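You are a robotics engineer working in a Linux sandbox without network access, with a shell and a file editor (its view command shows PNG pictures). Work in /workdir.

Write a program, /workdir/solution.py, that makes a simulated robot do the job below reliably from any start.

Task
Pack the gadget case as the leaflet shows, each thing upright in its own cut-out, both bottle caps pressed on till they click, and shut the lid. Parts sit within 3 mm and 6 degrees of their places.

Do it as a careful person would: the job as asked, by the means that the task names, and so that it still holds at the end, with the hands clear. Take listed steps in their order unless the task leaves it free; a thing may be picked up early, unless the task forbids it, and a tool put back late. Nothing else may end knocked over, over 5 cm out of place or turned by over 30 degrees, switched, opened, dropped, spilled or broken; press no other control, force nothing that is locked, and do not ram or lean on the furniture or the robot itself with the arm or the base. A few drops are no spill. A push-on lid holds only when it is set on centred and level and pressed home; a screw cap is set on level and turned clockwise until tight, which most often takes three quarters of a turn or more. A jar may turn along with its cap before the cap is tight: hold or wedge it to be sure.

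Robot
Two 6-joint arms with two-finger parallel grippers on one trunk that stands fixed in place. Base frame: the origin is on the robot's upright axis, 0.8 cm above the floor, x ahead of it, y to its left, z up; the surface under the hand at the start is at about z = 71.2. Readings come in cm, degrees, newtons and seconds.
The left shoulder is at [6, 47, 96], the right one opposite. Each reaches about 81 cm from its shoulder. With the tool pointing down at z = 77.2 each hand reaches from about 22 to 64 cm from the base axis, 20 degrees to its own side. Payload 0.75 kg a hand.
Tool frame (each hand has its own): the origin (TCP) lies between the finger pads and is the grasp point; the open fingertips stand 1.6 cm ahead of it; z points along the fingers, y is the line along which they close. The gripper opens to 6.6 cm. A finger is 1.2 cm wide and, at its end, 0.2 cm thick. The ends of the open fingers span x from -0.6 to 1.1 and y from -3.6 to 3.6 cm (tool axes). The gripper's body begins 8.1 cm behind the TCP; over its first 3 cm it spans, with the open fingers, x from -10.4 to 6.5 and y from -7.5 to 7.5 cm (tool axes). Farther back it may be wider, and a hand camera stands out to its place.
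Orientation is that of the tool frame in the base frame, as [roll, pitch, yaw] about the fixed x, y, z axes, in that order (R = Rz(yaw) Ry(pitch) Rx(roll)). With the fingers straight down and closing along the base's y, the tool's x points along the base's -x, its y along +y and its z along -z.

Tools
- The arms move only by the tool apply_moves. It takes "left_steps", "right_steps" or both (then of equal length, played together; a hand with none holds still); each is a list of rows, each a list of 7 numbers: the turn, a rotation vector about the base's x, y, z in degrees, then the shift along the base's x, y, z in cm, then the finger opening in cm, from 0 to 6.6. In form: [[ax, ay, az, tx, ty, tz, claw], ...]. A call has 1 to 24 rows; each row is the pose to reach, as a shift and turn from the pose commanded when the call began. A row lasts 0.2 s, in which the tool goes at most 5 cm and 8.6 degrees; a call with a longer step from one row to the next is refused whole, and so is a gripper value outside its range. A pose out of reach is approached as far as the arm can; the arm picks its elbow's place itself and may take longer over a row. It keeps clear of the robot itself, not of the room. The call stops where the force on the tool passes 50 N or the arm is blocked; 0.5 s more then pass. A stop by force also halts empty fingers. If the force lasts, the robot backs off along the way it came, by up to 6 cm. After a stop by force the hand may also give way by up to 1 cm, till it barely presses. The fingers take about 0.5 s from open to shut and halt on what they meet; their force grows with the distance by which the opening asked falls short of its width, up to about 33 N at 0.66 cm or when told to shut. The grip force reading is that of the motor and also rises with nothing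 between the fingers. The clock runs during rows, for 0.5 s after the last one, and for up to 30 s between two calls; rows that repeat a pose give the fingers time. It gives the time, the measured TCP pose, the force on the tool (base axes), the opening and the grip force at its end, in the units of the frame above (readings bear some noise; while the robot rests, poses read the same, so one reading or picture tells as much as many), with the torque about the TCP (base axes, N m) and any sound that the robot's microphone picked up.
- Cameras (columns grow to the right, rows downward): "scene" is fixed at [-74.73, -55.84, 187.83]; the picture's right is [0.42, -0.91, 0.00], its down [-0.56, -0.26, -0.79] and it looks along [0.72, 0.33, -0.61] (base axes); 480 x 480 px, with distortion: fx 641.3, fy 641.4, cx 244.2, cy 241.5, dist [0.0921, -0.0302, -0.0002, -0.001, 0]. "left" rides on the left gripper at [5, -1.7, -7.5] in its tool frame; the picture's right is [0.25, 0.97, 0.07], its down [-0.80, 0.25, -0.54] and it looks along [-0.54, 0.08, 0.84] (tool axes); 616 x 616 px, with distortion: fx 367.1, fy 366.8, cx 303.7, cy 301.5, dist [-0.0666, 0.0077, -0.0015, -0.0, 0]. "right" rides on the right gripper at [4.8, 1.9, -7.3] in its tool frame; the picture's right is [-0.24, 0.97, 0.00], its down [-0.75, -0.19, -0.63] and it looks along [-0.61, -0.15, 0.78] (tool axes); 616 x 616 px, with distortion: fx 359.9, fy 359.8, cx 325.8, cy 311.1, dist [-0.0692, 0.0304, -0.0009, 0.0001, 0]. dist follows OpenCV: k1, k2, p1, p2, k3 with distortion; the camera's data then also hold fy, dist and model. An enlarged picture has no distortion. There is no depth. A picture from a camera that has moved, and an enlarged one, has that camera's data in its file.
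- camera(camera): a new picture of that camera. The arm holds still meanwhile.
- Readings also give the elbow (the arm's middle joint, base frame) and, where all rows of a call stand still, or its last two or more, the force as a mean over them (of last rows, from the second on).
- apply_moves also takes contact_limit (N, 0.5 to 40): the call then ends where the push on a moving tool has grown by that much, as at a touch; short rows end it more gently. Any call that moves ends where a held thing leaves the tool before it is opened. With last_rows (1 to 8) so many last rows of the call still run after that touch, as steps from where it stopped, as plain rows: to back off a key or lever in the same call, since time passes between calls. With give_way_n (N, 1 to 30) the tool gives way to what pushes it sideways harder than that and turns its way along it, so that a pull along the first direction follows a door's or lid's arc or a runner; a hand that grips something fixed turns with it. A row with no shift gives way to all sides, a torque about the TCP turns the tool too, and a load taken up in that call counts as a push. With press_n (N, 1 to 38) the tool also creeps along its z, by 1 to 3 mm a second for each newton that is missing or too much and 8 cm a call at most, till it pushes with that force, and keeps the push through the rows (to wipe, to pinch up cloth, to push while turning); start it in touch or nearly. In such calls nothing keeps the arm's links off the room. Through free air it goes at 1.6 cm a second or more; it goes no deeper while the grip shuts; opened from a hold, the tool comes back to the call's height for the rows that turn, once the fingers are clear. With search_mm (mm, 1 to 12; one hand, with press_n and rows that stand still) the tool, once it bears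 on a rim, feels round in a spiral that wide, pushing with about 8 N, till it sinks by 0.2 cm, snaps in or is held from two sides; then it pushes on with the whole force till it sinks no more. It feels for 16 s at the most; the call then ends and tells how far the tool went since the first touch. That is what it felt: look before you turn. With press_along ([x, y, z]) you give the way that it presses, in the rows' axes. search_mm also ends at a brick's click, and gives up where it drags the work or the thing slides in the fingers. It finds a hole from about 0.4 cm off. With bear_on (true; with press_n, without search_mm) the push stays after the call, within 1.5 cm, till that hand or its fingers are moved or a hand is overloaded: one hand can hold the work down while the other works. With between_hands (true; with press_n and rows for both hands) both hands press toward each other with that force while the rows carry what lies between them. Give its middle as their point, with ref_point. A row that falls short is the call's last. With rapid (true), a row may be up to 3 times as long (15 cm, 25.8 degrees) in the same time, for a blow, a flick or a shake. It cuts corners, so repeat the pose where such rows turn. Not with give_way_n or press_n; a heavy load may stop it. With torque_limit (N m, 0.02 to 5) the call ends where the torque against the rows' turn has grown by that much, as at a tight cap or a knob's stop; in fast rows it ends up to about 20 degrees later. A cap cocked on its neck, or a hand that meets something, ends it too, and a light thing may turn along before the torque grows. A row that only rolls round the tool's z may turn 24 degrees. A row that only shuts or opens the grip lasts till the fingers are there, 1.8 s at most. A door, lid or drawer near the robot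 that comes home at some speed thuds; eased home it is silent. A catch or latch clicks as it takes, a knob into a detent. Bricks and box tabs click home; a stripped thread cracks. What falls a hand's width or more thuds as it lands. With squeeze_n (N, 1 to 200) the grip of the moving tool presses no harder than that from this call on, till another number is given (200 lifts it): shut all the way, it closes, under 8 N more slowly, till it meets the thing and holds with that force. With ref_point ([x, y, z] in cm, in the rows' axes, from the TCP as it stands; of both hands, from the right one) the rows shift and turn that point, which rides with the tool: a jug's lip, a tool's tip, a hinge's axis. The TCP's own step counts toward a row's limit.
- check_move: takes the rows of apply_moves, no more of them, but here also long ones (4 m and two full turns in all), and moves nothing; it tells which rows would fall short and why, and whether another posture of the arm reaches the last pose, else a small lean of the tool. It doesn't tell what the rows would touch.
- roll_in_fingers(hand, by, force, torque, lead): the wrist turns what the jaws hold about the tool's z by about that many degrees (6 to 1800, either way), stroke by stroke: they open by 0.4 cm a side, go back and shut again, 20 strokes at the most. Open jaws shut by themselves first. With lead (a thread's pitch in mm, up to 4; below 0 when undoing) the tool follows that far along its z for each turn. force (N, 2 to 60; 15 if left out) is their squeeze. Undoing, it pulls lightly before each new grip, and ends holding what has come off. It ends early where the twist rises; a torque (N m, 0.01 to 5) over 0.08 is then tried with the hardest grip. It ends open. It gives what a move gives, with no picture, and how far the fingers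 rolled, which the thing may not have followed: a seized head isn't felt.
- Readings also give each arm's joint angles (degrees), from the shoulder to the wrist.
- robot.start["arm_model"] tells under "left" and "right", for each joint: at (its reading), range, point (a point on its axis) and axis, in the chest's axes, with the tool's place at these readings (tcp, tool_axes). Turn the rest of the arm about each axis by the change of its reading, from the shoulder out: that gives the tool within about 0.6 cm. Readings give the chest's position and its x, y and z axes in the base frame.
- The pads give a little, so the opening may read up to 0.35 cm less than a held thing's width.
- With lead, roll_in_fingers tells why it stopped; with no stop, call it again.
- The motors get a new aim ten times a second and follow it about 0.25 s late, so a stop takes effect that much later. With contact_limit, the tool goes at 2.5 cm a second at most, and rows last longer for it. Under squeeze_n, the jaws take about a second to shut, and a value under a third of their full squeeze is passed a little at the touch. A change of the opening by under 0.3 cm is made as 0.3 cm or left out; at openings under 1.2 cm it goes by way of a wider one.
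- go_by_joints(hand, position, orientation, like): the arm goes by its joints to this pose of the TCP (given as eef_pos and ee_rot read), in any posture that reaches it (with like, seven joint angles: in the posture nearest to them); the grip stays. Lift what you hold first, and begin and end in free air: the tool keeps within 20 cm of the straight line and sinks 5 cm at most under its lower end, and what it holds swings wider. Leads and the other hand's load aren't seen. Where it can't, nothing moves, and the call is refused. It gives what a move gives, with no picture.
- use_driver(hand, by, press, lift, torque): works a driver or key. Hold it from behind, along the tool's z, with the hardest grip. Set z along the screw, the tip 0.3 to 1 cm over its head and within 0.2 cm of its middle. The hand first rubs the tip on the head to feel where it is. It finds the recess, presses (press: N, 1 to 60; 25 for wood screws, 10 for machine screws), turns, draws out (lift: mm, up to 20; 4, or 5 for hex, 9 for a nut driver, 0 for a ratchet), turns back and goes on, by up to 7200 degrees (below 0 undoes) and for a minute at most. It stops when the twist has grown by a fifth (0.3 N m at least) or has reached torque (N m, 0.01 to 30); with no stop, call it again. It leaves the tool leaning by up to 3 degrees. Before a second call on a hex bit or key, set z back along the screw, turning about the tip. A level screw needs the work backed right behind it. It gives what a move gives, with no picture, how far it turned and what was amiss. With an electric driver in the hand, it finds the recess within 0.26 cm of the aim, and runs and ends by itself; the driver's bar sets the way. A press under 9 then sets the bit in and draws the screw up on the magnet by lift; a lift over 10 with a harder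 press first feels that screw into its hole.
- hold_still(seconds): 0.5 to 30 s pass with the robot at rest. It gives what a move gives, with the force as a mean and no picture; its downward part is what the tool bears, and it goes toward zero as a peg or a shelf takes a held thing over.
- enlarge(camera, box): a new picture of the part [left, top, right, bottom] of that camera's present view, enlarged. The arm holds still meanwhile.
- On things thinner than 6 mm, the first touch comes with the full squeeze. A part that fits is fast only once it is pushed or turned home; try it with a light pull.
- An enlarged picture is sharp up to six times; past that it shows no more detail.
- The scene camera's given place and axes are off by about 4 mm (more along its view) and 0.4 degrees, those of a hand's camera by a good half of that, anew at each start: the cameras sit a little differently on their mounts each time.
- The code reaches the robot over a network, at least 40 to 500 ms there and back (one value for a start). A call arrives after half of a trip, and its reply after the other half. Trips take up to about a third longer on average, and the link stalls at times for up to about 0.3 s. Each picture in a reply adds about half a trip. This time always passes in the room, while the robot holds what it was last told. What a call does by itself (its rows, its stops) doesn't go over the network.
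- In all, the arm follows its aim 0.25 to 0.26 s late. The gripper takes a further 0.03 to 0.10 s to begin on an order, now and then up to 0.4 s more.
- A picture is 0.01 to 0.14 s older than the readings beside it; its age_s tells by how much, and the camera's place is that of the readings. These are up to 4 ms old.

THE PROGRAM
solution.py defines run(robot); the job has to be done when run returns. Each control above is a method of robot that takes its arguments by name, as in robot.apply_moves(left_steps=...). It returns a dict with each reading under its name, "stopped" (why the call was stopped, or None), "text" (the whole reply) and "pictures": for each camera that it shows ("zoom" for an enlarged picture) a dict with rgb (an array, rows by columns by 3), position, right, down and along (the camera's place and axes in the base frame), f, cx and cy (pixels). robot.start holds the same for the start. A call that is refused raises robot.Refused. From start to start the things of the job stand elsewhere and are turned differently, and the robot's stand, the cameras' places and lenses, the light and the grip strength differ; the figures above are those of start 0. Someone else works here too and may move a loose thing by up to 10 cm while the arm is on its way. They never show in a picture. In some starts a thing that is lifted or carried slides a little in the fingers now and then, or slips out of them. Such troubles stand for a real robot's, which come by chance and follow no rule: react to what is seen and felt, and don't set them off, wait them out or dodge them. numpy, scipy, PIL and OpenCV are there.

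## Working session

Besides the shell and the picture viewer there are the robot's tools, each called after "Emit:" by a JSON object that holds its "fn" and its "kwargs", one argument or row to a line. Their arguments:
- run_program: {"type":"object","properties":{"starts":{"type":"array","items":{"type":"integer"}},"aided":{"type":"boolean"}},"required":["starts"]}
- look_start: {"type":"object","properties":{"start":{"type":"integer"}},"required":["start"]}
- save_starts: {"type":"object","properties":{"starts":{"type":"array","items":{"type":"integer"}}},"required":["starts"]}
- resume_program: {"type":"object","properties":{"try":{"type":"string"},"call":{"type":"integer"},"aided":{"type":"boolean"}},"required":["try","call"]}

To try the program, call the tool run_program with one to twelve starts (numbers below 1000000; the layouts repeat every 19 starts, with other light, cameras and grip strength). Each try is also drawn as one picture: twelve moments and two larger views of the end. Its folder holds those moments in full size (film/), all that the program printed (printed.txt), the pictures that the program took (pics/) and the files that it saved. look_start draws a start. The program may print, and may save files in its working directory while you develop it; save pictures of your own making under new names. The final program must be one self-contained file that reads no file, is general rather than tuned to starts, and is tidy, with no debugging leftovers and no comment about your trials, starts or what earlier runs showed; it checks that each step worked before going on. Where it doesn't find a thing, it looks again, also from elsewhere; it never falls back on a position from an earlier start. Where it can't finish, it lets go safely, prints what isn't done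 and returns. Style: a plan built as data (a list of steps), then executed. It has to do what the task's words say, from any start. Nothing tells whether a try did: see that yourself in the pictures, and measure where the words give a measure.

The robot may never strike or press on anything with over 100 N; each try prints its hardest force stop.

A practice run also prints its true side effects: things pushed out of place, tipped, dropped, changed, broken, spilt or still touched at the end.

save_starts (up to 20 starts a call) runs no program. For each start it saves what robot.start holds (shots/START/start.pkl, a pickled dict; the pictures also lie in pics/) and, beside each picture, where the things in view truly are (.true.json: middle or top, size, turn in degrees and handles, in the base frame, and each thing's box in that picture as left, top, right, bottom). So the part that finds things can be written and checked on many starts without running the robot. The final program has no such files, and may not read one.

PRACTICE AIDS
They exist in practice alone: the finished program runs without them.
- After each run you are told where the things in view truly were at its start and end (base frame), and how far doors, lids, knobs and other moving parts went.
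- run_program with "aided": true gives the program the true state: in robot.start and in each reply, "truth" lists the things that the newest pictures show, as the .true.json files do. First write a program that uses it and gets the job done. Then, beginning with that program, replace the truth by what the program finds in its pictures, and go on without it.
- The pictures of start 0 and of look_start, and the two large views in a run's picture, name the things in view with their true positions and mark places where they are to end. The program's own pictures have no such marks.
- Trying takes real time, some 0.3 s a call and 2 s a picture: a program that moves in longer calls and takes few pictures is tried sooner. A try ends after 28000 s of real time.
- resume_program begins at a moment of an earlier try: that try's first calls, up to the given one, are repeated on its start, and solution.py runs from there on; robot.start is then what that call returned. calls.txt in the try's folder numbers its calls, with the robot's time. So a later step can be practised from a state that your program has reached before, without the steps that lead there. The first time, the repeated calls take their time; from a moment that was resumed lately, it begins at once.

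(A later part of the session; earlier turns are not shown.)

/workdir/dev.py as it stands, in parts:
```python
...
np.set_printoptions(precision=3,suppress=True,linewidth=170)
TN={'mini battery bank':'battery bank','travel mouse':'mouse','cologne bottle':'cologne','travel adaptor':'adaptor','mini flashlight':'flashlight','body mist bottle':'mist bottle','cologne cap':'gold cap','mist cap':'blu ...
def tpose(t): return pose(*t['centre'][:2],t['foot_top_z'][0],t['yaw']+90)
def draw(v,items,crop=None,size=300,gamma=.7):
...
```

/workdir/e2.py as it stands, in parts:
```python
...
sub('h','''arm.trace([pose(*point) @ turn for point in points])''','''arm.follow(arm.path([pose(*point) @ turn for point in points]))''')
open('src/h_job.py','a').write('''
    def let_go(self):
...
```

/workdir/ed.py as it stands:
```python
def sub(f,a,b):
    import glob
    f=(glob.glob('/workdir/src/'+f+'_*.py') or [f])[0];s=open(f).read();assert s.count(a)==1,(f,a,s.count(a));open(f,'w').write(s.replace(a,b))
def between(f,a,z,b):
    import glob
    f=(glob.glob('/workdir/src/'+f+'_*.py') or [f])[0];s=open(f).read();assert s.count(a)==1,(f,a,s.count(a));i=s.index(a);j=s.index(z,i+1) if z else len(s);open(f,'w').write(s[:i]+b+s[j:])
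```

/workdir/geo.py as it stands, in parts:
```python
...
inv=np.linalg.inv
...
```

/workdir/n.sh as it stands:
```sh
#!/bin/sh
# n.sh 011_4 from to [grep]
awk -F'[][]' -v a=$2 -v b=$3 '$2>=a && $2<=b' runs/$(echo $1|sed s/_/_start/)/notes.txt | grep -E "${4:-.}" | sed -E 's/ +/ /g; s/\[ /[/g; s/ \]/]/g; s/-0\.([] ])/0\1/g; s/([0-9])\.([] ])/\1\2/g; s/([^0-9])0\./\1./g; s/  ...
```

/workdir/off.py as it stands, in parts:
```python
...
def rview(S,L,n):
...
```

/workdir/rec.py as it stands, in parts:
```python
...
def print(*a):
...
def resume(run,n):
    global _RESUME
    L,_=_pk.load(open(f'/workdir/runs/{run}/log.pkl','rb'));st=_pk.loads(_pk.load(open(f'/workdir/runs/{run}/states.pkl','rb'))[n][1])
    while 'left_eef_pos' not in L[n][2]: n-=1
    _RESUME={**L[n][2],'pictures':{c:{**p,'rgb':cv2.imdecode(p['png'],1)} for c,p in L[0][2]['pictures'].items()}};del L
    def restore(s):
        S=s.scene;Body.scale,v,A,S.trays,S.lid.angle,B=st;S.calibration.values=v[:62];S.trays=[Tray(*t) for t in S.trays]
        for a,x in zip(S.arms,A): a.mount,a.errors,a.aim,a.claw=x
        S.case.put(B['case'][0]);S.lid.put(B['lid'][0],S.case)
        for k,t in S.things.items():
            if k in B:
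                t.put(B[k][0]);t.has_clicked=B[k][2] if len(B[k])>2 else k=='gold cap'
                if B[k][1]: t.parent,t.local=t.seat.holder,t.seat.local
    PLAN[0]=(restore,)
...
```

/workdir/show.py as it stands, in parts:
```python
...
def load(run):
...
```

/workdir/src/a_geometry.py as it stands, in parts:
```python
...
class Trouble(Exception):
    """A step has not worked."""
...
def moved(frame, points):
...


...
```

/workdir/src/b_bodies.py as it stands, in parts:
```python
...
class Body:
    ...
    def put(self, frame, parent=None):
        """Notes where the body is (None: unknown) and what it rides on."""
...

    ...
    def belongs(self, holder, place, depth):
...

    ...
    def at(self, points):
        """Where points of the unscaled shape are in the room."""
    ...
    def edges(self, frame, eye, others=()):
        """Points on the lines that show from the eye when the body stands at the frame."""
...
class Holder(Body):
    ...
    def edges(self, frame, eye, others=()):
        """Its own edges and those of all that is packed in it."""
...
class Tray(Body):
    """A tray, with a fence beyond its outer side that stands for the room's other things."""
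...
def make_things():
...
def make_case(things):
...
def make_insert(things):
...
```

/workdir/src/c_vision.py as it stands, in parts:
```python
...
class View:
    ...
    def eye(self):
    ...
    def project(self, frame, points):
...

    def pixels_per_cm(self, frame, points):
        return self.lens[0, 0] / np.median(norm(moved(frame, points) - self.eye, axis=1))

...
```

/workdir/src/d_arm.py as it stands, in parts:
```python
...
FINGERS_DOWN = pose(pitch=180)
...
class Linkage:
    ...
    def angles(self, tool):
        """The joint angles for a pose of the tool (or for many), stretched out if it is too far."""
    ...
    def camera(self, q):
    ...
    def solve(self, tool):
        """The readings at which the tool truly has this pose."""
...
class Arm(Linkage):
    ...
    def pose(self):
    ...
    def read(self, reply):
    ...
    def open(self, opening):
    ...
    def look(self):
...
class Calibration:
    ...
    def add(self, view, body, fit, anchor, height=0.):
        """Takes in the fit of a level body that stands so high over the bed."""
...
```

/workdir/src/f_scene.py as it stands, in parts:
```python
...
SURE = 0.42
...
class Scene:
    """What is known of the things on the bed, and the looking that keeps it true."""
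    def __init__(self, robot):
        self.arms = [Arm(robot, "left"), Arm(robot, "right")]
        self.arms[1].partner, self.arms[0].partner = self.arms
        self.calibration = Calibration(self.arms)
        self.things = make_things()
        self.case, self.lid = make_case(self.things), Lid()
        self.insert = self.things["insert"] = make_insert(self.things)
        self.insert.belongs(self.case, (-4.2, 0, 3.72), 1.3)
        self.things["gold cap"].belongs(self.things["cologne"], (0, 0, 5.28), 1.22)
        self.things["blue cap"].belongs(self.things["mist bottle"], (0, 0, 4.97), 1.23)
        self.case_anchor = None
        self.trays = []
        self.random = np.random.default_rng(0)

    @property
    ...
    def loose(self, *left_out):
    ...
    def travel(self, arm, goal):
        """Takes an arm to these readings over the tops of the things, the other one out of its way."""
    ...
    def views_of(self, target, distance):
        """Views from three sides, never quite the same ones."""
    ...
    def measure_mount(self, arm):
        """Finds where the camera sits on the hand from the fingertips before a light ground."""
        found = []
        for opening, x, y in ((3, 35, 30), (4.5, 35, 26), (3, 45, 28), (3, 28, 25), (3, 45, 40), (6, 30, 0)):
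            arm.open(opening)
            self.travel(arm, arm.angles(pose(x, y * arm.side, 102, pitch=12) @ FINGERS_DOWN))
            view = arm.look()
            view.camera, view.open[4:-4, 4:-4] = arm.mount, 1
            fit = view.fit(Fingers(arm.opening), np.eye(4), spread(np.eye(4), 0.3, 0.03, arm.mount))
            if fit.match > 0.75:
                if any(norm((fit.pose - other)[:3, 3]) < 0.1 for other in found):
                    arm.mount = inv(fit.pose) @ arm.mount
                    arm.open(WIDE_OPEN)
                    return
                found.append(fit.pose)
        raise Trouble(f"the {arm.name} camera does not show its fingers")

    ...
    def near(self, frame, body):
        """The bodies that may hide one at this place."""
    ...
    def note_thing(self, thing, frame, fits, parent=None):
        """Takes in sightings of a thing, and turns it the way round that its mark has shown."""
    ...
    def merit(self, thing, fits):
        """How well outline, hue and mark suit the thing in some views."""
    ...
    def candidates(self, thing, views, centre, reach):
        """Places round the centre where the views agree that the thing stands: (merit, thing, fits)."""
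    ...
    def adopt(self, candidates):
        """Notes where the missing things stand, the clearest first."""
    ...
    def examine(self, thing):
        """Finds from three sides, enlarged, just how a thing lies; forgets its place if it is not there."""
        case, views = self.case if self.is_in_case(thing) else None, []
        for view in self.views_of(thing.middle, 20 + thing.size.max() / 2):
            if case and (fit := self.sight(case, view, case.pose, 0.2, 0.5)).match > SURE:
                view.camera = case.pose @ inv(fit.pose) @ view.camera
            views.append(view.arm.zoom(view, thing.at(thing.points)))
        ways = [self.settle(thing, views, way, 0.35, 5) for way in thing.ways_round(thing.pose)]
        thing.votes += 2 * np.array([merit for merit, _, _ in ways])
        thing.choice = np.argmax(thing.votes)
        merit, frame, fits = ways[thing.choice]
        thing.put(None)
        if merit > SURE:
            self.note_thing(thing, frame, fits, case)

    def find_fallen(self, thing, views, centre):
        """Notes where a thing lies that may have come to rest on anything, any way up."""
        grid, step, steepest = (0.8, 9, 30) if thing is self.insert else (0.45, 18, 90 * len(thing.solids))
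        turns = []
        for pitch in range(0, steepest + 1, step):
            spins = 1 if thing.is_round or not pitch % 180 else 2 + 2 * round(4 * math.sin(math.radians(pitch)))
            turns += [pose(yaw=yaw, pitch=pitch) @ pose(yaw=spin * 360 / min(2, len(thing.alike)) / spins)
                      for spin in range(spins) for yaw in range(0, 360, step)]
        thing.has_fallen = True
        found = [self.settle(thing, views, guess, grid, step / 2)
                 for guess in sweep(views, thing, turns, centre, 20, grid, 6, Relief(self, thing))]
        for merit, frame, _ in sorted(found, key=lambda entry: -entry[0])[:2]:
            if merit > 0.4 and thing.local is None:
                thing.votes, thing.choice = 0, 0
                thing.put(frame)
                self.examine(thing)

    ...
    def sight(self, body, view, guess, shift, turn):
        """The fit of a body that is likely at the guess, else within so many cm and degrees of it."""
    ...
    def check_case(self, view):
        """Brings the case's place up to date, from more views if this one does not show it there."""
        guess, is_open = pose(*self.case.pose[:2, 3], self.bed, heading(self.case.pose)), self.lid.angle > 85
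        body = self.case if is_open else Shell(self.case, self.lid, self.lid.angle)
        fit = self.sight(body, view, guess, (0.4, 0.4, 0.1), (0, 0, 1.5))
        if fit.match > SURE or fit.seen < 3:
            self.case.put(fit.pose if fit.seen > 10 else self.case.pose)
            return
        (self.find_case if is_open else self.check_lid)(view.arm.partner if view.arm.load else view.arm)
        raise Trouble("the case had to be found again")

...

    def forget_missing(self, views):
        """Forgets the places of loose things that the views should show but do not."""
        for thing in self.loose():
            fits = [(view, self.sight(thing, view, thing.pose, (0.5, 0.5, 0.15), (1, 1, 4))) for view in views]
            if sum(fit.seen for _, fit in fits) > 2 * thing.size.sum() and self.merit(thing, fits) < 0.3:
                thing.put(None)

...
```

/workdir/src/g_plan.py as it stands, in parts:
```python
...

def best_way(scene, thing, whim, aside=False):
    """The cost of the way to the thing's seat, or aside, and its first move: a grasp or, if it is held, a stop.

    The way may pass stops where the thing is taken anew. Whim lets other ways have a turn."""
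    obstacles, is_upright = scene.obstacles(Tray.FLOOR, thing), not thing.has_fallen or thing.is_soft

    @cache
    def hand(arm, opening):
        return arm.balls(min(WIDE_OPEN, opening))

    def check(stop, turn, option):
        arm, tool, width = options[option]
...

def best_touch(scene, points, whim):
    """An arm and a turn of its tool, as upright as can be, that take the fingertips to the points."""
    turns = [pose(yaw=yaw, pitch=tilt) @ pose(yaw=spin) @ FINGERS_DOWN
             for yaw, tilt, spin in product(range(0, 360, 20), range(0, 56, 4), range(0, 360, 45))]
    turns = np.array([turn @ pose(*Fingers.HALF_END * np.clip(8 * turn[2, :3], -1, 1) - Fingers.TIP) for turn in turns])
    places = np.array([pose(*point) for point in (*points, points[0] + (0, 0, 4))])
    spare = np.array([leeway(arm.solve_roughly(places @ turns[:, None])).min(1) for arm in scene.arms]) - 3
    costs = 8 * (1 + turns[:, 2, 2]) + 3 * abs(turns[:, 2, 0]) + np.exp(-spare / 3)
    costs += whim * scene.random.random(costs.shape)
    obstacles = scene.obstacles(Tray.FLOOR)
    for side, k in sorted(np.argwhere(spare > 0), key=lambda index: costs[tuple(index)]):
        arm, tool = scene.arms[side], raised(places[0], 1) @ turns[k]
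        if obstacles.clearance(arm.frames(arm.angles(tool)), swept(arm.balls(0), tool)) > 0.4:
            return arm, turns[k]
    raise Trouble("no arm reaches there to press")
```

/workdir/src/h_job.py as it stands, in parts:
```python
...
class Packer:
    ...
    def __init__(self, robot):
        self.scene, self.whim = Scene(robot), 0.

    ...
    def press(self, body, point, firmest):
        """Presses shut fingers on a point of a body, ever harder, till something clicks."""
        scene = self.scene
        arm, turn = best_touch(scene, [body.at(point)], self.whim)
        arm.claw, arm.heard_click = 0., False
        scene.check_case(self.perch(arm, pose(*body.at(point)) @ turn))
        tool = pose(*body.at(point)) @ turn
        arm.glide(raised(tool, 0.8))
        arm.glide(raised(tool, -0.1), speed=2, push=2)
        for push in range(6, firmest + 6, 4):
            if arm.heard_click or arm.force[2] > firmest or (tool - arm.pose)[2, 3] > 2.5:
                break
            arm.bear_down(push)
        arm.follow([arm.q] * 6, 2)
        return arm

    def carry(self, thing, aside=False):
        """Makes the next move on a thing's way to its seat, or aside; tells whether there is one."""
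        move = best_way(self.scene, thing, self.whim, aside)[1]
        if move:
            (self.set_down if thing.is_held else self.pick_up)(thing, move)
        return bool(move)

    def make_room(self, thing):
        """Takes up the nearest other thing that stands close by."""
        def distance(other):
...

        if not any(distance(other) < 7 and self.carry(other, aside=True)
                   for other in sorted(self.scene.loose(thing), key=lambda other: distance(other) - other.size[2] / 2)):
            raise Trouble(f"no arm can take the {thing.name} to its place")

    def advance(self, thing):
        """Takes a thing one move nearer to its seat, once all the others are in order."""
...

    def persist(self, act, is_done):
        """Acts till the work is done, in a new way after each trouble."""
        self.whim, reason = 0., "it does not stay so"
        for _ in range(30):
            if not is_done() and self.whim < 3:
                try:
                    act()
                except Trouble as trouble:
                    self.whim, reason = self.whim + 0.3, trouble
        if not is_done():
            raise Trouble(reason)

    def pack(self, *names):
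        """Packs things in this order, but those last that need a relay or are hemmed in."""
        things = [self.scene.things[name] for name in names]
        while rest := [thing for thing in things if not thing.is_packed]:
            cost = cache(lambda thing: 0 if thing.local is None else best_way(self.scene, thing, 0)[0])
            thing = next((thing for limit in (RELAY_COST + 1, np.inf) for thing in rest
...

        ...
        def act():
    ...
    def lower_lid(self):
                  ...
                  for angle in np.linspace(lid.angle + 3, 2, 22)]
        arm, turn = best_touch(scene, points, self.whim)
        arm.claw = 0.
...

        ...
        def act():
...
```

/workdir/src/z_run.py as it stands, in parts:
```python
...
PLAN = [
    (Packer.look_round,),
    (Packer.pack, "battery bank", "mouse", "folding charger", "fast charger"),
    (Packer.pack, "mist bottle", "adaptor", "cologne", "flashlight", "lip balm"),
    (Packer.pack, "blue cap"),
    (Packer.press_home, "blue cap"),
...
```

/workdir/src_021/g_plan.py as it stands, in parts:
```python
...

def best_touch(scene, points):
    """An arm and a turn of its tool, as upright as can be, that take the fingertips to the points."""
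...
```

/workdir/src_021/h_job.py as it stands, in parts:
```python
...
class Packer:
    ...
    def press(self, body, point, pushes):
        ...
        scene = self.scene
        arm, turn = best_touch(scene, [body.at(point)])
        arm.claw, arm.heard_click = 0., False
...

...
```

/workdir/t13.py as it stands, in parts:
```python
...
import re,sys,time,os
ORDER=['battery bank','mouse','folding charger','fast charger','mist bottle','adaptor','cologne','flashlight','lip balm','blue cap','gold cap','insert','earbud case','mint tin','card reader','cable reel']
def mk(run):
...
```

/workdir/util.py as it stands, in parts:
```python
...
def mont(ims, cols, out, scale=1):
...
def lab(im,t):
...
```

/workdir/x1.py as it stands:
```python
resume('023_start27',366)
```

View /workdir/tmp/a.png

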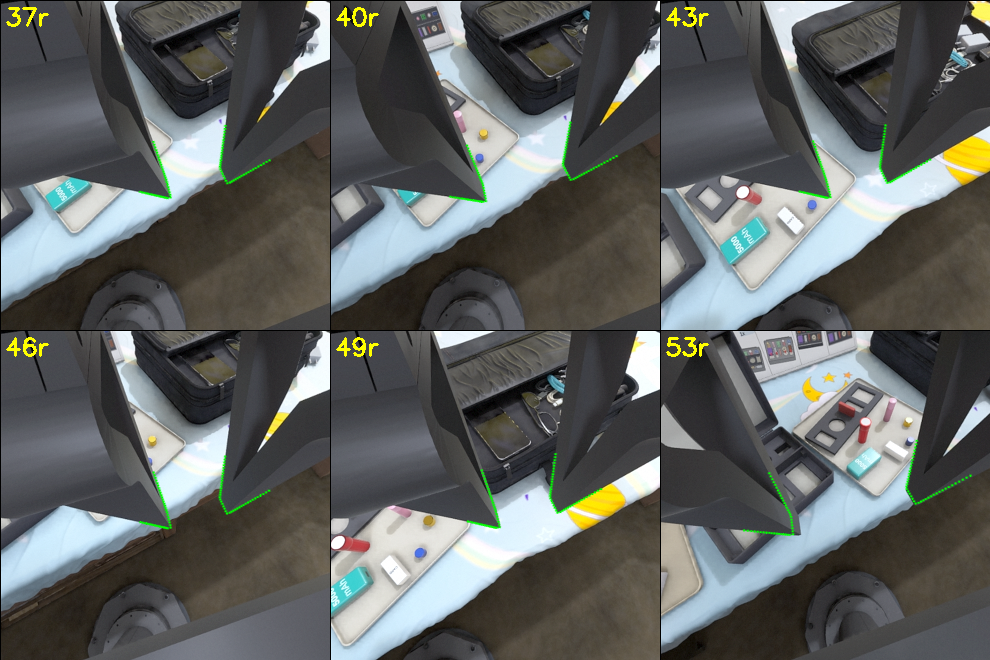

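```bash
cd /workdir && python - <<'E'
from ed import *
between('f','''        found = []
        for opening, x, y in ((3, 35''','''            view = arm.look()
            view.camera, view.open''','''        found = []
        for stray in range(1, 13):
            x, y = self.random.normal((39, 24), min(stray, 5))
            arm.open(3 + stray % 2)
            self.travel(arm, arm.angles(pose(x, y * arm.side, 102, pitch=12) @ FINGERS_DOWN))
''')
sub('f','if fit.match > 0.75:','if fit.match > 0.8 - 0.02 * stray:')
sub('c','''    def pixels_per_cm(self''','''    def strike(self, frame, edges):
        """Leaves out a narrow band along these edges."""
        self.maps.clear()
        for point, (x, y) in zip(edges.points, self.project(frame, edges.points)):
            cv2.circle(self.open, (round(x), round(y)), round(0.2 * self.pixels_per_cm(frame, point[None])), 0, -1)

    def pixels_per_cm(self''')
between('f','    def forget_missing(self',None,'''    def strike_known(self, views):
        """Takes the known bodies' edges out of the views; forgets things that should show but do not."""
        sightings = {body: [(view, self.sight(body, view, body.pose, (0.5, 0.5, 0.15), (1, 1, 3))) for view in views]
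                     for body in (self.case, self.lid, *self.loose())}
        for body, fits in sightings.items():
            if body.seat and sum(fit.seen for _, fit in fits) > 2 * body.size.sum() and self.merit(body, fits) < 0.3:
                body.put(None)
            else:
                for view, fit in fits:
                    view.strike(fit.pose, body.edges(fit.pose, view.eye, self.near(fit.pose, body)))

    def search(self, thing):
        """Looks for a thing, upright or fallen, round where it was last, on the trays and round the case."""
        places = [tray.at(np.array([x, 0, 0])) for tray in self.trays for x in (-7, 7)] + [self.case.middle]
        if thing.last_place is not None:
            last = thing.last_place[:3, 3]
            places = sorted(places + [last], key=lambda place: norm(place - last))
        for thing.has_fallen, place in product((thing.has_fallen, not thing.has_fallen), places):
            centre = np.r_[place[:2], self.bed + Tray.FLOOR]
            views = list(self.views_of(centre, 32))
            self.strike_known(views)
            if thing.has_fallen:
                self.find_fallen(thing, views, centre)
            else:
                self.adopt(self.candidates(thing, views, centre, 16))
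            if thing.local is not None:
                return
        raise Trouble(f"the {thing.name} is not to be found")


''')
sub('f','''        thing.has_fallen = True
        found = [self.settle''','''        found = [self.settle''')
sub('f','''        if merit > SURE:
            self.note_thing(thing, frame, fits, case)''','''        if merit > 0.58 - 0.05 * self.whim:
            self.note_thing(thing, frame, fits, case)''')
sub('f','''        self.random = np.random.default_rng(0)
''','''        # Whim grows with each trouble: it gives other ways a turn, and eases the demands.
        self.random, self.whim = np.random.default_rng(0), 0.
''')
import re
s=open('src/g_plan.py').read()
s=s.replace('def best_way(scene, thing, whim, aside=False)','def best_way(scene, thing, aside=False)').replace(' Whim lets other ways have a turn.','').replace('def best_touch(scene, points, whim)','def best_touch(scene, points)')
s=re.sub(r'(?<![.\w])whim','scene.whim',s);open('src/g_plan.py','w').write(s)
s=open('src/h_job.py').read()
s=s.replace('self.scene, self.whim = Scene(robot), 0.','self.scene, self.moved_aside = Scene(robot), set()').replace('[body.at(point)], self.whim)','[body.at(point)])').replace('thing, self.whim, aside)','thing, aside)').replace('best_way(self.scene, thing, 0)','best_way(self.scene, thing)').replace('points, self.whim)','points)')
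open('src/h_job.py','w').write(s)
between('h','    def persist(self','    def pack(self','''    def persist(self, act, is_done):
        """Acts till the work is done, in a new way after each trouble."""
        scene, reason = self.scene, "it does not stay so"
        scene.whim, self.moved_aside = 0., set()
        for _ in range(40):
            if not is_done() and scene.whim < 3:
                try:
                    act()
                except Trouble as trouble:
                    scene.whim, reason = scene.whim + 0.25, trouble
        scene.whim = 0.
        if not is_done():
            raise Trouble(reason)

''')
between('h','        if not any(distance(other) < 7','    def advance(self','''        for other in sorted(self.scene.loose(thing, *self.moved_aside), key=lambda o: distance(o) - o.size[2] / 2):
            if distance(other) < 7 and self.carry(other, aside=True):
                self.moved_aside.add(other)
                return
        raise Trouble(f"no arm can take the {thing.name} to its place")

''')
s=open('src/h_job.py').read().replace('self.whim','scene.whim');open('src/h_job.py','w').write(s)
E
grep -n "whim" src/*.py t13.py t22.py; grep -n "best_way\|best_touch" t*.py; tail -c 200 src/f_scene.py | cat -A | tail -5; cat t20.py | head -40
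```

```text
src/f_scene.py:27:        self.random, self.whim = np.random.default_rng(0), 0.
src/f_scene.py:232:        if merit > 0.58 - 0.05 * self.whim:
src/g_plan.py:114:        costs[stop, turn, option] += np.inf if gap < TIGHT - 0.15 * scene.whim else max(0, 10 * (0.5 - gap))
src/g_plan.py:124:        costs += scene.whim * scene.random.random(len(options))
src/g_plan.py:180:    costs += scene.whim * scene.random.random(costs.shape)
src/h_job.py:29:        arm.claw = min(WIDE_OPEN, grasp.width + 1.3 - min(0.7, scene.whim) * scene.random.random())
src/h_job.py:76:        if not (take_in(arm.look()) or is_seen or scene.whim > 1):
src/h_job.py:161:        scene.whim, self.moved_aside = 0., set()
src/h_job.py:163:            if not is_done() and scene.whim < 3:
src/h_job.py:167:                    scene.whim, reason = scene.whim + 0.25, trouble
src/h_job.py:168:        scene.whim = 0.
src/h_job.py:203:        arm = max(scene.arms, key=lambda arm: 20 * scene.whim * scene.random.random()
t13.py:40:    def __init__(s,S): s.scene,s.whim,s.out=S,0,[]
            if thing.local is not None:$
                return$
        raise Trouble(f"the {thing.name} is not to be found")$
$
$
# all 'inspect' views after a seat placement
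from off import *
import re
def inspections(run):
    N=open(f'runs/{run.replace("_","_start")}/notes.txt').read().split('\n');out=[];cur=None
    for l in N:
        m=re.match(r'\[(\d+)\] PUT (.*) (case|insert|cologne|mist bottle|None) \[.*depth (.*)',l)
        if m: cur=[m[2],0] if float(m[4])>.5 else None
        if cur and ' grip ' in l: cur[1]=1
        m=re.match(r'\[(\d+)\]\s+fit v(\d+) (.*?) m\d',l)
        if cur and cur[1] and m and m[3]==cur[0]: out.append((int(m[2]),cur[0]));cur=None
    return out
if __name__=='__main__':
  ims=[]
  for run in ['021_19','021_21','021_25','021_26']:
    n,name=[x for x in inspections(run) if 'batt' in x[1]][0]
    S,L=scene(run,n-1);v=rview(S,L,n);t=S.things[name];t.put(t.seat.pose,S.case);S.check_case(v);g=t.pose
    sway=spread(g,.06,.2,v.arm.true_frames(v.q)[5])
    for sh in(.15,1):
        f=v.fit(t,g,sway+sh**2*spread(g,(.5,.5,.3),(3,3,4)),S.near(g,t));print(run,n,'%.2f %.0f merit %.2f'%(f.match,f.seen,S.merit(t,[(v,f)])),(inv(g)@f.pose)[:3,3],lean(f.pose))
        ims.append(draw(v,[(t,f.pose,S.near(g,t))],1.25,330))
  mont(ims,4,'tmp/a.png')
```

```bash
cd /workdir && python - <<'E'
from ed import *
sub('f','''        for thing.has_fallen, place in product((thing.has_fallen, not thing.has_fallen), places):
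            centre = np.r_[place[:2], self.bed + Tray.FLOOR]
''','''        for has_fallen, place in product((thing.has_fallen, not thing.has_fallen), places):
            centre, thing.has_fallen = np.r_[place[:2], self.bed + Tray.FLOOR], has_fallen
''')
sub('f','''            if thing.has_fallen:
                self.find_fallen''','''            if has_fallen:
                self.find_fallen''')
E
sed -i 's/s.scene,s.whim,s.out=S,0,\[\]/s.scene,s.moved_aside,s.out=S,set(),[]/' t13.py
cat > t35.py <<'E'
# offline search with strike_known
from off import *
import time
ims=[]
for run,ck,name,first,fallen in [('025_34',60,'folding charger',61,0),('025_34',60,'folding charger',88,1),('025_34',161,'mouse',174,1),('023_28',200,'cologne',None,1),('025_39',347,'insert',513,1)]:
    S,L=scene(run,ck);t=S.things[name]
    if t.local is not None: t.put(None)
    if first is None:
        first=[int(l[1:l.index(']')]) for l in open(f'runs/{run.replace("_","_start")}/notes.txt') if 'SEARCH '+name in l][0]+1
    ns=[n for n in range(first,len(L)) if L[n][0]=='camera'][:3]
    V=[rview(S,L,n) for n in ns]
    A=sum(np.eye(3)-np.outer(d,d) for d in [v.camera[:3,:3]@(0,-.29,.957) for v in V]);b=sum((np.eye(3)-np.outer(d,d))@v.eye for v in V for d in [v.camera[:3,:3]@(0,-.29,.957)]);c=np.linalg.solve(A,b);c[2]=S.bed+Tray.FLOOR
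    t.has_fallen=bool(fallen);t0=time.time();S.strike_known(V);t1=time.time()
    res=[];st=S.settle
    def settle(*a): r=st(*a);res.append((round(r[0],2),r[1][:3,3].round(1).tolist()));return r
    S.settle=settle;S.examine=lambda t:None
    if fallen: S.find_fallen(t,V,c)
    else:
        C=S.candidates(t,V,c,16);res=[(round(m,2),f[-1][1].pose[:3,3].round(1).tolist()) for m,_,f in C];S.adopt(C)
    print(run,name,'%.1f %.1f'%(t1-t0,time.time()-t1),[(float(a),b) for a,b in sorted(res)[::-1][:4]],[k for k,x in S.things.items() if x.local is None])
    ims.append(cv2.resize(np.uint8(V[1].rgb*(1-(1-V[1].open[...,None])*[0,.6,.6])),(380,380))[::-1,::-1])
mont(ims,3,'tmp/a.png')
E
rm -f tmp/*.png; python t35.py
```

```text
025_34 folding charger 3.3 1.0 [(0.61, [36.6, 21.1, 72.5]), (0.13, [47.2, 33.5, 72.5])] []
025_34 folding charger 3.5 15.6 [(0.45, [56.0, -32.0, 75.0]), (0.37, [56.8, -31.1, 74.3]), (0.32, [24.3, -33.0, 76.2]), (0.29, [57.7, -36.5, 72.4])] []
025_34 mouse 2.6 13.9 [(0.73, [45.1, -5.5, 74.0]), (0.51, [44.0, -5.2, 74.9]), (0.45, [48.8, -15.1, 74.7]), (0.42, [54.2, -0.5, 78.0])] []
023_28 cologne 2.1 5.5 [(0.73, [51.1, 40.2, 74.4]), (0.72, [51.2, 40.2, 74.5]), (0.56, [48.5, 44.6, 74.7]), (0.53, [48.5, 44.4, 75.6])] []
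025_39 insert 2.0 27.5 [(0.19, [43.6, -12.0, 92.7]), (0.19, [40.6, 9.5, 79.5])] ['insert']
```

View /workdir/tmp/a.png

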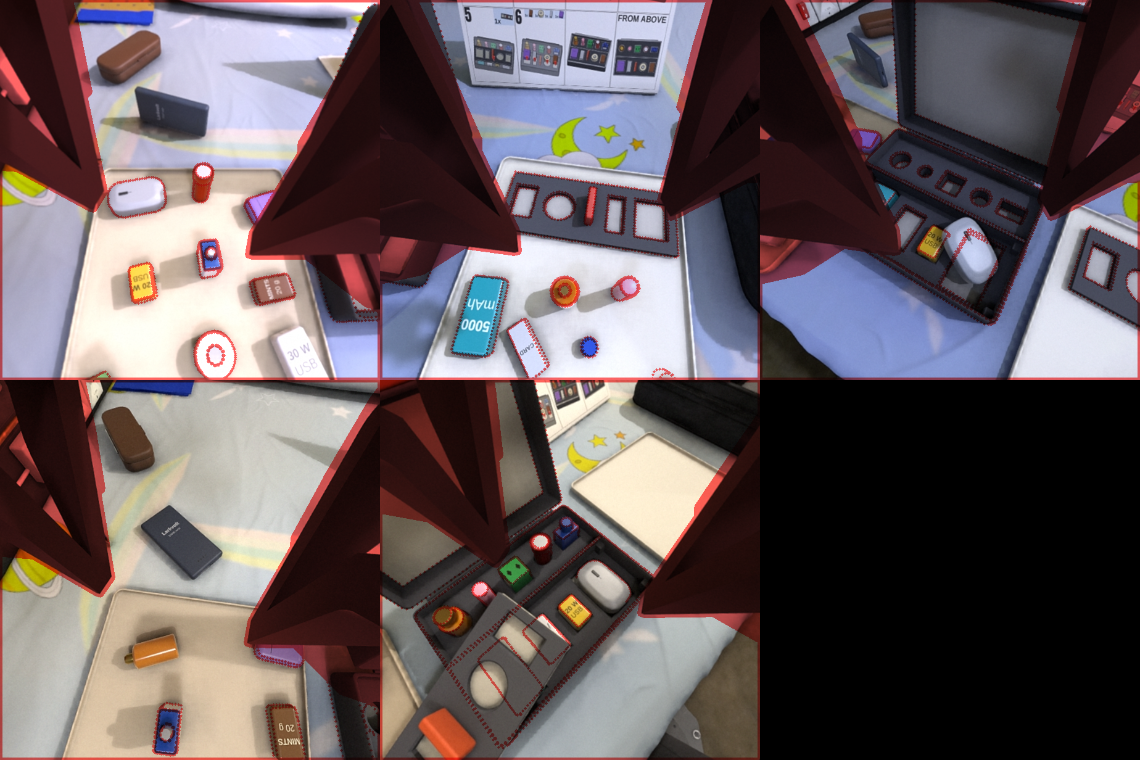

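```bash
cd /workdir && python - <<'E'
from ed import *
sub('c','round(0.2 * self.pixels_per_cm','round(0.25 * self.pixels_per_cm')
sub('f','if merit > 0.4 and thing.local is None:','if merit > 0.45 and thing.local is None:')
E
cat > verify.py <<'E'
# verify.py 025 : last true offset of each thing from its seat (aided runs)
import sys
from dev import *
for r in sorted(sum((glob.glob('runs/'+a.replace('_','_start')+('' if '_' in a else '_*')) for a in sys.argv[1:]),[])):
    L,_=pickle.load(open(r+'/log.pkl','rb'));th=make_things();case=make_case(th);ins=th['insert']=make_insert(th);ins.belongs(case,(-4.2,0,3.72),1);th['gold cap'].belongs(th['cologne'],(0,0,5.28),1);th['blue cap'].belongs(th['mist bottle'],(0,0,4.97),1)
    def seat(t): return np.zeros(3) if t is case else seat(t.seat.holder)+t.seat.local[:3,3]
    last={};C=None;sounds=[]
    for n,(_,_,R) in enumerate(L):
        if not isinstance(R,dict): continue
        if R.get('heard'): sounds.append('%d:%s'%(n,R['heard']))
        T={TN.get(t['name'],t['name']):t for t in R.get('truth') or []};C=T.get('case',C)
        for k,t in T.items():
            if k in th and C and 'case' in T:
                s=C['size'][0]/26.8;d=moved(inv(tpose(C)),np.r_[t['centre'][:2],t['foot_top_z'][0]])-s*seat(th[k])
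                last[k]=(d,min(abs((t['yaw']-C['yaw']-y+180)%360-180) for y in th[k].same)*(not th[k].is_round),t['tilt'],n)
    bad=[f'{k} {d.round(1)} yaw {y} tilt {tl} @{n}' for k,(d,y,tl,n) in last.items() if norm(d[:2])>.3 or abs(d[2])>.25 or y>4 or tl>3]+[k+' unseen' for k in th if k not in last]
    print(r[5:],'t %.0f'%max(R.get('t',0) for _,_,R in L if isinstance(R,dict)),bad or 'all seated',' '.join(sounds))
E
python verify.py 025; ls runs/025_start32 runs/025_start32/film | head -30
```

```text
025_start32 t 1400 ['gold cap [-0.2  0.1  0.3] yaw 0.0 tilt 0 @540', 'blue cap unseen'] 323:snap 374:snap 531:click
025_start34 t 1303 ['insert [  7.3 -31.7  -3.1] yaw 1.0 tilt 0 @502', 'folding charger [-8.5 16.2  0.1] yaw 17.0 tilt 0 @502', 'cologne [-13.1 -40.9   0.1] yaw 0.0 tilt 0 @502', 'lip balm [-11.9 -42.7   0.1] yaw 0.0 tilt 0 @502', 'adaptor [-19.7  40.1   0.1] yaw 49.0 tilt 0 @502', 'flashlight [ 3.9 33.3  0.1] yaw 0.0 tilt 0 @502', 'mist bottle [-6.6 37.8  0.1] yaw 85.0 tilt 0 @502', 'earbud case [10.1 10.  -3.4] yaw 107.0 tilt 0 @502', 'card reader [ -9.9 -31.6  -3.4] yaw 139.0 tilt 0 @502', 'cable reel [-7.5 32.8 -3.4] yaw 0.0 tilt 0 @502', 'mint tin [-1.1 30.3 -3.4] yaw 98.0 tilt 0 @502', 'gold cap [-21.2 -52.9  -5. ] yaw 0.0 tilt 0 @502', 'blue cap unseen'] 
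025_start35 t 1482 ['gold cap [ 0.1 -0.1  0.3] yaw 0.0 tilt 0 @595', 'blue cap [-0.1  0.   0.3] yaw 0.0 tilt 0 @612'] 385:snap 432:snap 603:click
025_start36 t 1426 ['blue cap unseen'] 349:snap 405:snap 536:click
025_start37 t 130 ['insert [  6.6 -28.6  -3.1] yaw 170.0 tilt 0 @56', 'battery bank [ -6.9 -28.5   0. ] yaw 88.0 tilt 0 @56', 'folding charger [ 2.8 23.1  0. ] yaw 137.0 tilt 0 @56', 'fast charger [11.6 42.5  0. ] yaw 99.0 tilt 0 @56', 'mouse [21.5 43.   0. ] yaw 169.0 tilt 0 @56', 'cologne [14.1 17.2  0. ] yaw 0.0 tilt 0 @56', 'lip balm [-10.7 -40.1   0. ] yaw 0.0 tilt 0 @56', 'adaptor [-5.6 42.6  0. ] yaw 56.0 tilt 0 @56', 'flashlight [-10.6 -21.    0. ] yaw 0.0 tilt 0 @56', 'mist bottle [ 3.4 41.7  0. ] yaw 28.0 tilt 0 @56', 'earbud case [16.9 12.5 -3.4] yaw 42.0 tilt 0 @56', 'card reader [-10.  -31.9  -3.4] yaw 175.0 tilt 0 @56', 'cable reel [ 3.4 38.4 -3.4] yaw 0.0 tilt 0 @56', 'mint tin [11.5 33.7 -3.4] yaw 38.0 tilt 0 @56', 'gold cap [-15.5 -47.3  -5. ] yaw 0.0 tilt 0 @56', 'blue cap [-19.5 -23.7  -4.7] yaw 0.0 tilt 0 @25'] 
025_start38 t 1402 ['gold cap [-0.1  0.1  0.3] yaw 0.0 tilt 0 @574', 'blue cap unseen'] 333:snap 384:snap 564:click
025_start39 t 1797 ['gold cap [-0.2  0.   0.3] yaw 0.0 tilt 0 @731', 'blue cap [0.2 0.1 0.3] yaw 0.0 tilt 0 @731'] 301:snap 344:snap 511:thud 722:click
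025_start40 t 1441 all seated 363:snap 417:snap 589:click
runs/025_start32:
calls.txt
film
film.png
log.pkl
notes.txt
pics
printed.txt
solution.py
states.pkl

runs/025_start32/film:
00_0s.png
01_45s.png
02_82s.png
03_127s.png
04_222s.png
05_308s.png
06_492s.png
07_678s.png
08_883s.png
09_1033s.png
10_1212s.png
11_1400s.png
```

```bash
cd /workdir && cat > ends.py <<'E'
# ends.py 025 : last film frame of each run, cropped
import sys
from dev import *
ims=[]
for r in sorted(sum((glob.glob('runs/'+a.replace('_','_start')+('' if '_' in a else '_*')) for a in sys.argv[1:]),[])):
    im=cv2.imread(sorted(glob.glob(r+'/film/*.png'))[-1])[...,::-1];ims.append(lab(cv2.resize(im,(300,300*im.shape[0]//im.shape[1]),interpolation=cv2.INTER_AREA),r.split('start')[1]))
mont(ims,4,'tmp/a.png')
E
rm -f tmp/*.png; python ends.py 025
echo "resume('025_start39',347)" > x1.py; ./build.sh rec.py x1.py; cat build.sh
```

```text
2219 lines
#!/bin/sh
# build.sh [dev]
cd /workdir; python - "$@" <<'P'
import glob,sys
s='\n\n'.join(open(f).read() for f in sorted(glob.glob('src/[a-z]_*.py')))
for f in sys.argv[1:]: s+='\n\n'+open(f).read()
open('solution.py','w').write(s);compile(s,'solution.py','exec');print(s.count('\n'),'lines')
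P
```

View /workdir/tmp/a.png

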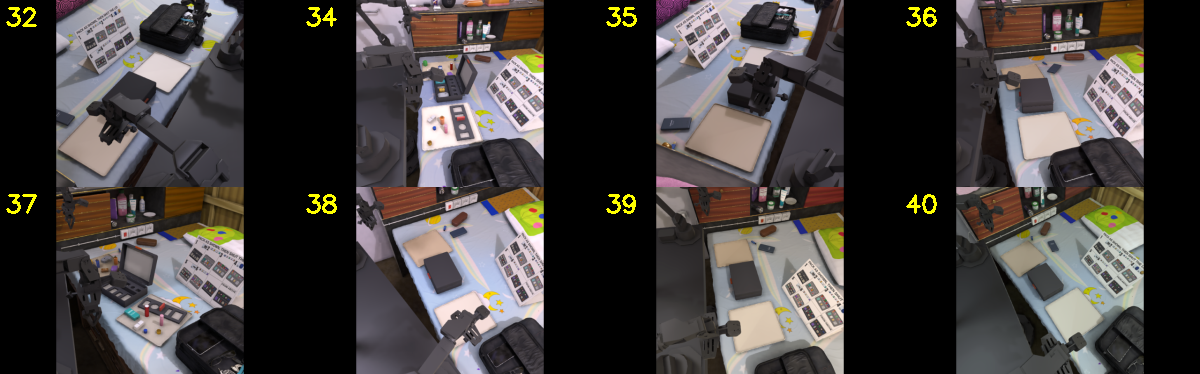

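```bash
cd /workdir && cat > x1.py <<'E'
resume('025_start39',347)
def _again(p):
    t=p.scene.insert;t.put(t.pose,p.scene.case);t.note_seat=lambda:None
    def act():
        if not t.is_held: p.carry(t)
    p.persist(act,lambda:t.is_held);del t.note_seat;p.pack('insert')
PLAN[8:]=[(_again,)]*3
E
./build.sh rec.py x1.py
```

```text
2225 lines
```

Emit:
{"fn": "resume_program", "kwargs": {
  "try": "025_start39",
  "call": 347,
  "aided": true
}}

```text
start 39: the program ran to its end; ended at 1117 s after 112 calls; force stops 0; side effects: none; picture: runs/026_start39/film.png
truly, at the start (base frame, cm): gadget case middle [42.9, 2.0, 73.7], turned -87.0 degrees; foam insert middle [54.8, -27.8, 73.7], turned 95.0 degrees; mini battery bank middle [40.4, -19.5, 72.9], turned 93.0 degrees; folding charger middle [31.7, 26.9, 73.0], turned 42.0 degrees; fast charger middle [36.6, 44.1, 73.0], turned 26.0 degrees; travel mouse middle [48.1, 41.8, 73.1], turned -9.0 degrees; cologne bottle middle [47.8, 33.2, 74.9], turned 33.0 degrees; lip balm middle [44.0, -34.1, 74.9], turned -120.0 degrees; travel adaptor middle [42.3, -28.9, 74.3], turned -24.0 degrees; mini flashlight middle [27.4, 43.7, 75.0], turned -156.0 degrees; body mist bottle middle [38.8, 34.8, 74.7], turned 131.0 degrees; earbud case middle [49.7, 27.2, 72.9], turned 144.0 degrees; card reader middle [34.4, -25.4, 72.7], turned -137.0 degrees; cable reel middle [31.8, 34.8, 72.8], turned -119.0 degrees; mint tin middle [38.4, 28.1, 72.7], turned 140.0 degrees; cologne cap middle [35.7, -35.7, 72.6], turned 78.0 degrees
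truly, at the end (base frame, cm): gadget case middle [42.5, 2.5, 73.7], turned -88.0 degrees; foam insert middle [38.4, 2.4, 76.9], turned -88.0 degrees; cologne bottle middle [47.1, 12.4, 75.0], turned 139.0 degrees; lip balm middle [47.4, 7.7, 75.1], turned 35.0 degrees; travel adaptor middle [47.5, 3.0, 74.4], turned 92.0 degrees; mini flashlight middle [47.7, -1.8, 75.2], turned -82.0 degrees; body mist bottle middle [47.9, -6.7, 74.9], turned 92.0 degrees; earbud case middle [49.7, 27.2, 72.9], turned 144.0 degrees; card reader middle [34.4, -25.4, 72.7], turned -137.0 degrees; cable reel middle [31.8, 34.8, 72.8], turned -119.0 degrees; mint tin middle [38.4, 28.1, 72.7], turned 140.0 degrees; mist cap middle [47.9, -6.7, 77.6], turned 41.0 degrees; gadget case lid middle [57.1, 3.1, 84.6], turned to 105.0 degrees (shut 0.0, open 105.0); pocket zip middle [39.9, -56.1, 81.4], slid to 0.0 (shut 0.0, open 31.0); beige goods tray middle [39.8, 34.6, 71.9], turned -87.0 degrees; cream goods tray middle [46.1, -28.5, 71.9], turned -85.0 degrees
truly, parts that move: gadget case lid turns from 0 (shut) to 105 (open) degrees: 105 at the start, 105 to 105 on the way, 105 at the end; pocket zip slides from 0 (shut) to 310 (open) mm: 0 at the start, 0 to 0 on the way, 0 at the end
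42 the case had to be found again | 55 the case had to be found again | 100 the case had to be found again
calls 113 pics 29 real 333 cpu 34 mem 339
```

```bash
cd /workdir && python t33.py 026; ./n.sh 026_39 30 56 'case m|PUT|PICK|TROU|grip' | head -50;  rm -f tmp/*.png; python show.py 026_39 34-53 s=300 c=4
```

```text
026_start39 19 r w 4.03 f 6.1 s0.96 -0.16  0.02  2.49 t0 |  0.13 -0.10  0.29 t6 | -0.07 -0.09  0.19 t0 | -0.07 -0.09  0.09 t0 | 
026_start39 64 l w 4.18 f 4.6 s0.96 -0.05  0.21  2.39 t0 |  0.05  0.21  0.69 t3 | -0.06  0.01  0.19 t0 | -0.06  0.01  0.09 t0 | 
026_start39 80 l w 4.18 f 4.2 s0.96 -0.06  0.01  2.49 t0 |  0.04  0.11  0.19 t1 | -0.07 -0.09  0.09 t0 | -0.06  0.01  0.09 t0 | 
026_start39 109 l w 4.07 f 5.7 s0.96 -0.15  0.22  2.39 t1 |  0.05  0.21  0.99 t4 |  0.04  0.04  0.39 t0 | -0.06  0.04  0.09 t0 | 
[31] grip .0 -> 4.36 4.4
[31] PUT insert case [-4.2 0 3.72] 0 depth 1.3
[34] case m.61 s11 [-.12 .31 0] [.3 .1 .1]
[34] case m.63 s11 [-.1 .38 -.03] [0 0 -.8]
[36] case m.34 s5 [.02 0 -.01] [0 0 0]
[36] case m.44 s4 [-.12 .19 -.02] [.1 0 .4]
[42] case m.75 s144 [-.28 -.32 .17] [0 .2 -.9]
[42] case m.30 s124 [-.14 -.2 .23] [.2 .3 -.9]
[42] case m.20 s141 [.22 .16 -.1] [.1 0 -1.5]
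[42] case m.22 s92 [-.39 .08 .08] [0 0 4.2]
[42] TROUBLE the case had to be found again
[42] PUT insert case [-4.2 0 3.72] 0 depth 1.3
[47] case m.64 s11 [-.09 -.04 -.03] [0 .1 -.1]
[47] case m.64 s11 [-.09 .01 -.04] [0 0 -.6]
[49] case m.38 s4 [-.07 -.05 -.03] [0 .1 0]
[49] case m.44 s4 [-.02 -.06 -.1] [0 0 .3]
[55] case m.75 s144 [-.31 -.37 .16] [0 .2 -1]
[55] case m.20 s141 [.05 .09 -.04] [.1 0 -1.8]
[55] case m.30 s123 [.97 .06 .25] [.3 .2 -10.7]
[55] TROUBLE the case had to be found again
[55] PUT insert case [-4.2 0 3.72] 0 depth 1.3
```

```bash
cd /workdir && cat > t36.py <<'E'
# big moves of the case
import sys
from dev import *
for r in sorted(glob.glob('runs/02[1-5]*')):
    try: L,_=pickle.load(open(r+'/log.pkl','rb'))
    except: continue
    last=None;out=[]
    for n,(_,_,R) in enumerate(L):
        if not isinstance(R,dict): continue
        for t in R.get('truth') or []:
            if t['name']=='gadget case':
                if last and norm(np.subtract(t['centre'],last['centre']))>.9: out.append((n,round(norm(np.subtract(t['centre'],last['centre'])).item(),1),t['yaw']-last['yaw']))
                last=t
    print(r[5:],out[:6])
E
python t36.py; grep -h -B3 'case had to be found' runs/025_start35/notes.txt | head -3;  grep -n 'case m0.[0-4]' runs/025_start35/notes.txt | cut -c1-60 | sed -n '1,60p' | awk '{printf "%s %s %s; ", $3,$5,$6}'
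```

```text
021_start19 []
021_start20 []
021_start21 []
021_start22 []
021_start23 [(229, 6.9, 10.0), (230, 16.4, 53.0), (231, 15.8, 41.0), (233, 5.6, -11.0)]
021_start24 []
021_start25 []
021_start26 []
023_start27 []
023_start28 [(563, 1.1, 4.0), (564, 5.3, -7.0)]
023_start29 [(538, 1.3, -5.0)]
023_start30 []
023_start31 []
023_start33 [(474, 5.1, -20.0)]
024_start27 []
025_start32 []
025_start34 []
025_start35 []
025_start36 []
025_start37 []
025_start38 []
025_start39 [(497, 1.2, 3.0), (699, 1.3, -3.0)]
025_start40 []
[230]    fit v230 case m0.24 s162 [ 0.24  0.35 -0.35] [-0.  -0.1 -6.1]
[230]    fit v230 case m0.18 s141 [ 0.34 -0.68 -0.51] [-0.   0.1  9.2]
[230]    fit v230 case m0.13 s145 [ 0.24  0.23 -0.21] [-0.  -0.1  1.6]
v16 m0.23 s221; v16 m0.21 s160; v31 case m0.48; v33 case m0.49; v31 case m0.46; v31 case m0.46; v33 case m0.48; v35 case m0.34; v33 case m0.33; v35 case m0.38; v31 case m0.26; v33 case m0.34; v60 case m0.49; v60 case m0.49; v62 case m0.42; v64 case m0.42; v62 case m0.45; v60 case m0.46; v62 case m0.46; v64 case m0.42; v62 case m0.38; v64 case m0.42; v60 case m0.46; v62 case m0.46; v64 case m0.42; v165 m0.38 s27; v202 m0.49 s42; v202 m0.42 s41; v204 m0.48 s32; v224 m0.41 s36; v224 m0.42 s37; v230 m0.24 s162; v230 m0.18 s141; v230 m0.13 s145; v237 m0.47 s38; v237 m0.49 s38; v241 m0.47 s49; v241 m0.48 s48; v252 m0.33 s35; v252 m0.40 s30; v257 m0.25 s155; v257 m0.14 s135; v257 m0.15 s144; v262 m0.39 s35; v264 m0.42 s38; v268 m0.48 s41; v299 m0.49 s46; v305 m0.43 s37; v305 m0.43 s37; v339 m0.39 s49; v339 m0.40 s52; v345 m0.30 s120; v345 m0.20 s146; v345 m0.18 s130; v353 m0.48 s53; v353 m0.48 s50; v379 m0.44 s30; v379 m0.47 s30; v469 m0.00 s0; v469 m0.00 s0; 
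```

```bash
cd /workdir && rm -f tmp/*.png; python show.py 025_35 224 252 339 s=380 c=3; python - <<'E'
from ed import *
sub('f','if fit.match > SURE or fit.seen < 3:','if fit.match > SURE - 0.2 * min(self.whim, 0.75) or fit.seen < 7:')
E
```

```text
(no output)
```

View /workdir/tmp/a.png

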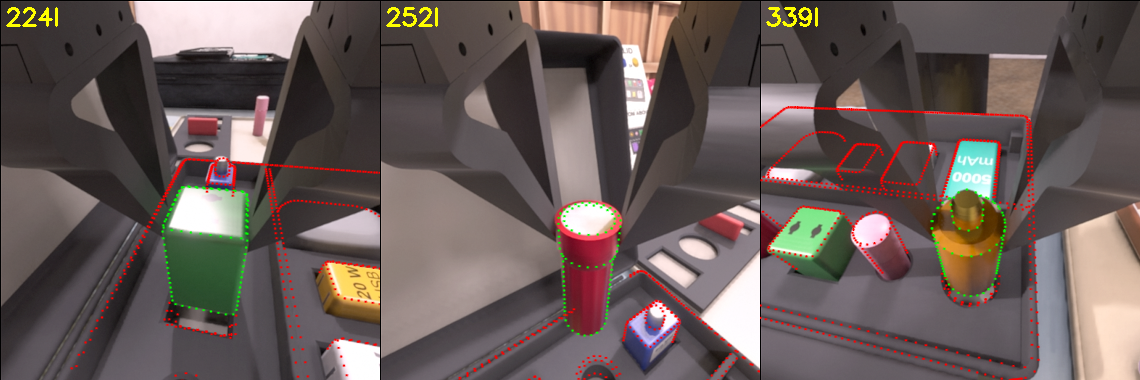

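```bash
cd /workdir && ./build.sh rec.py
```

```text
2216 lines
```

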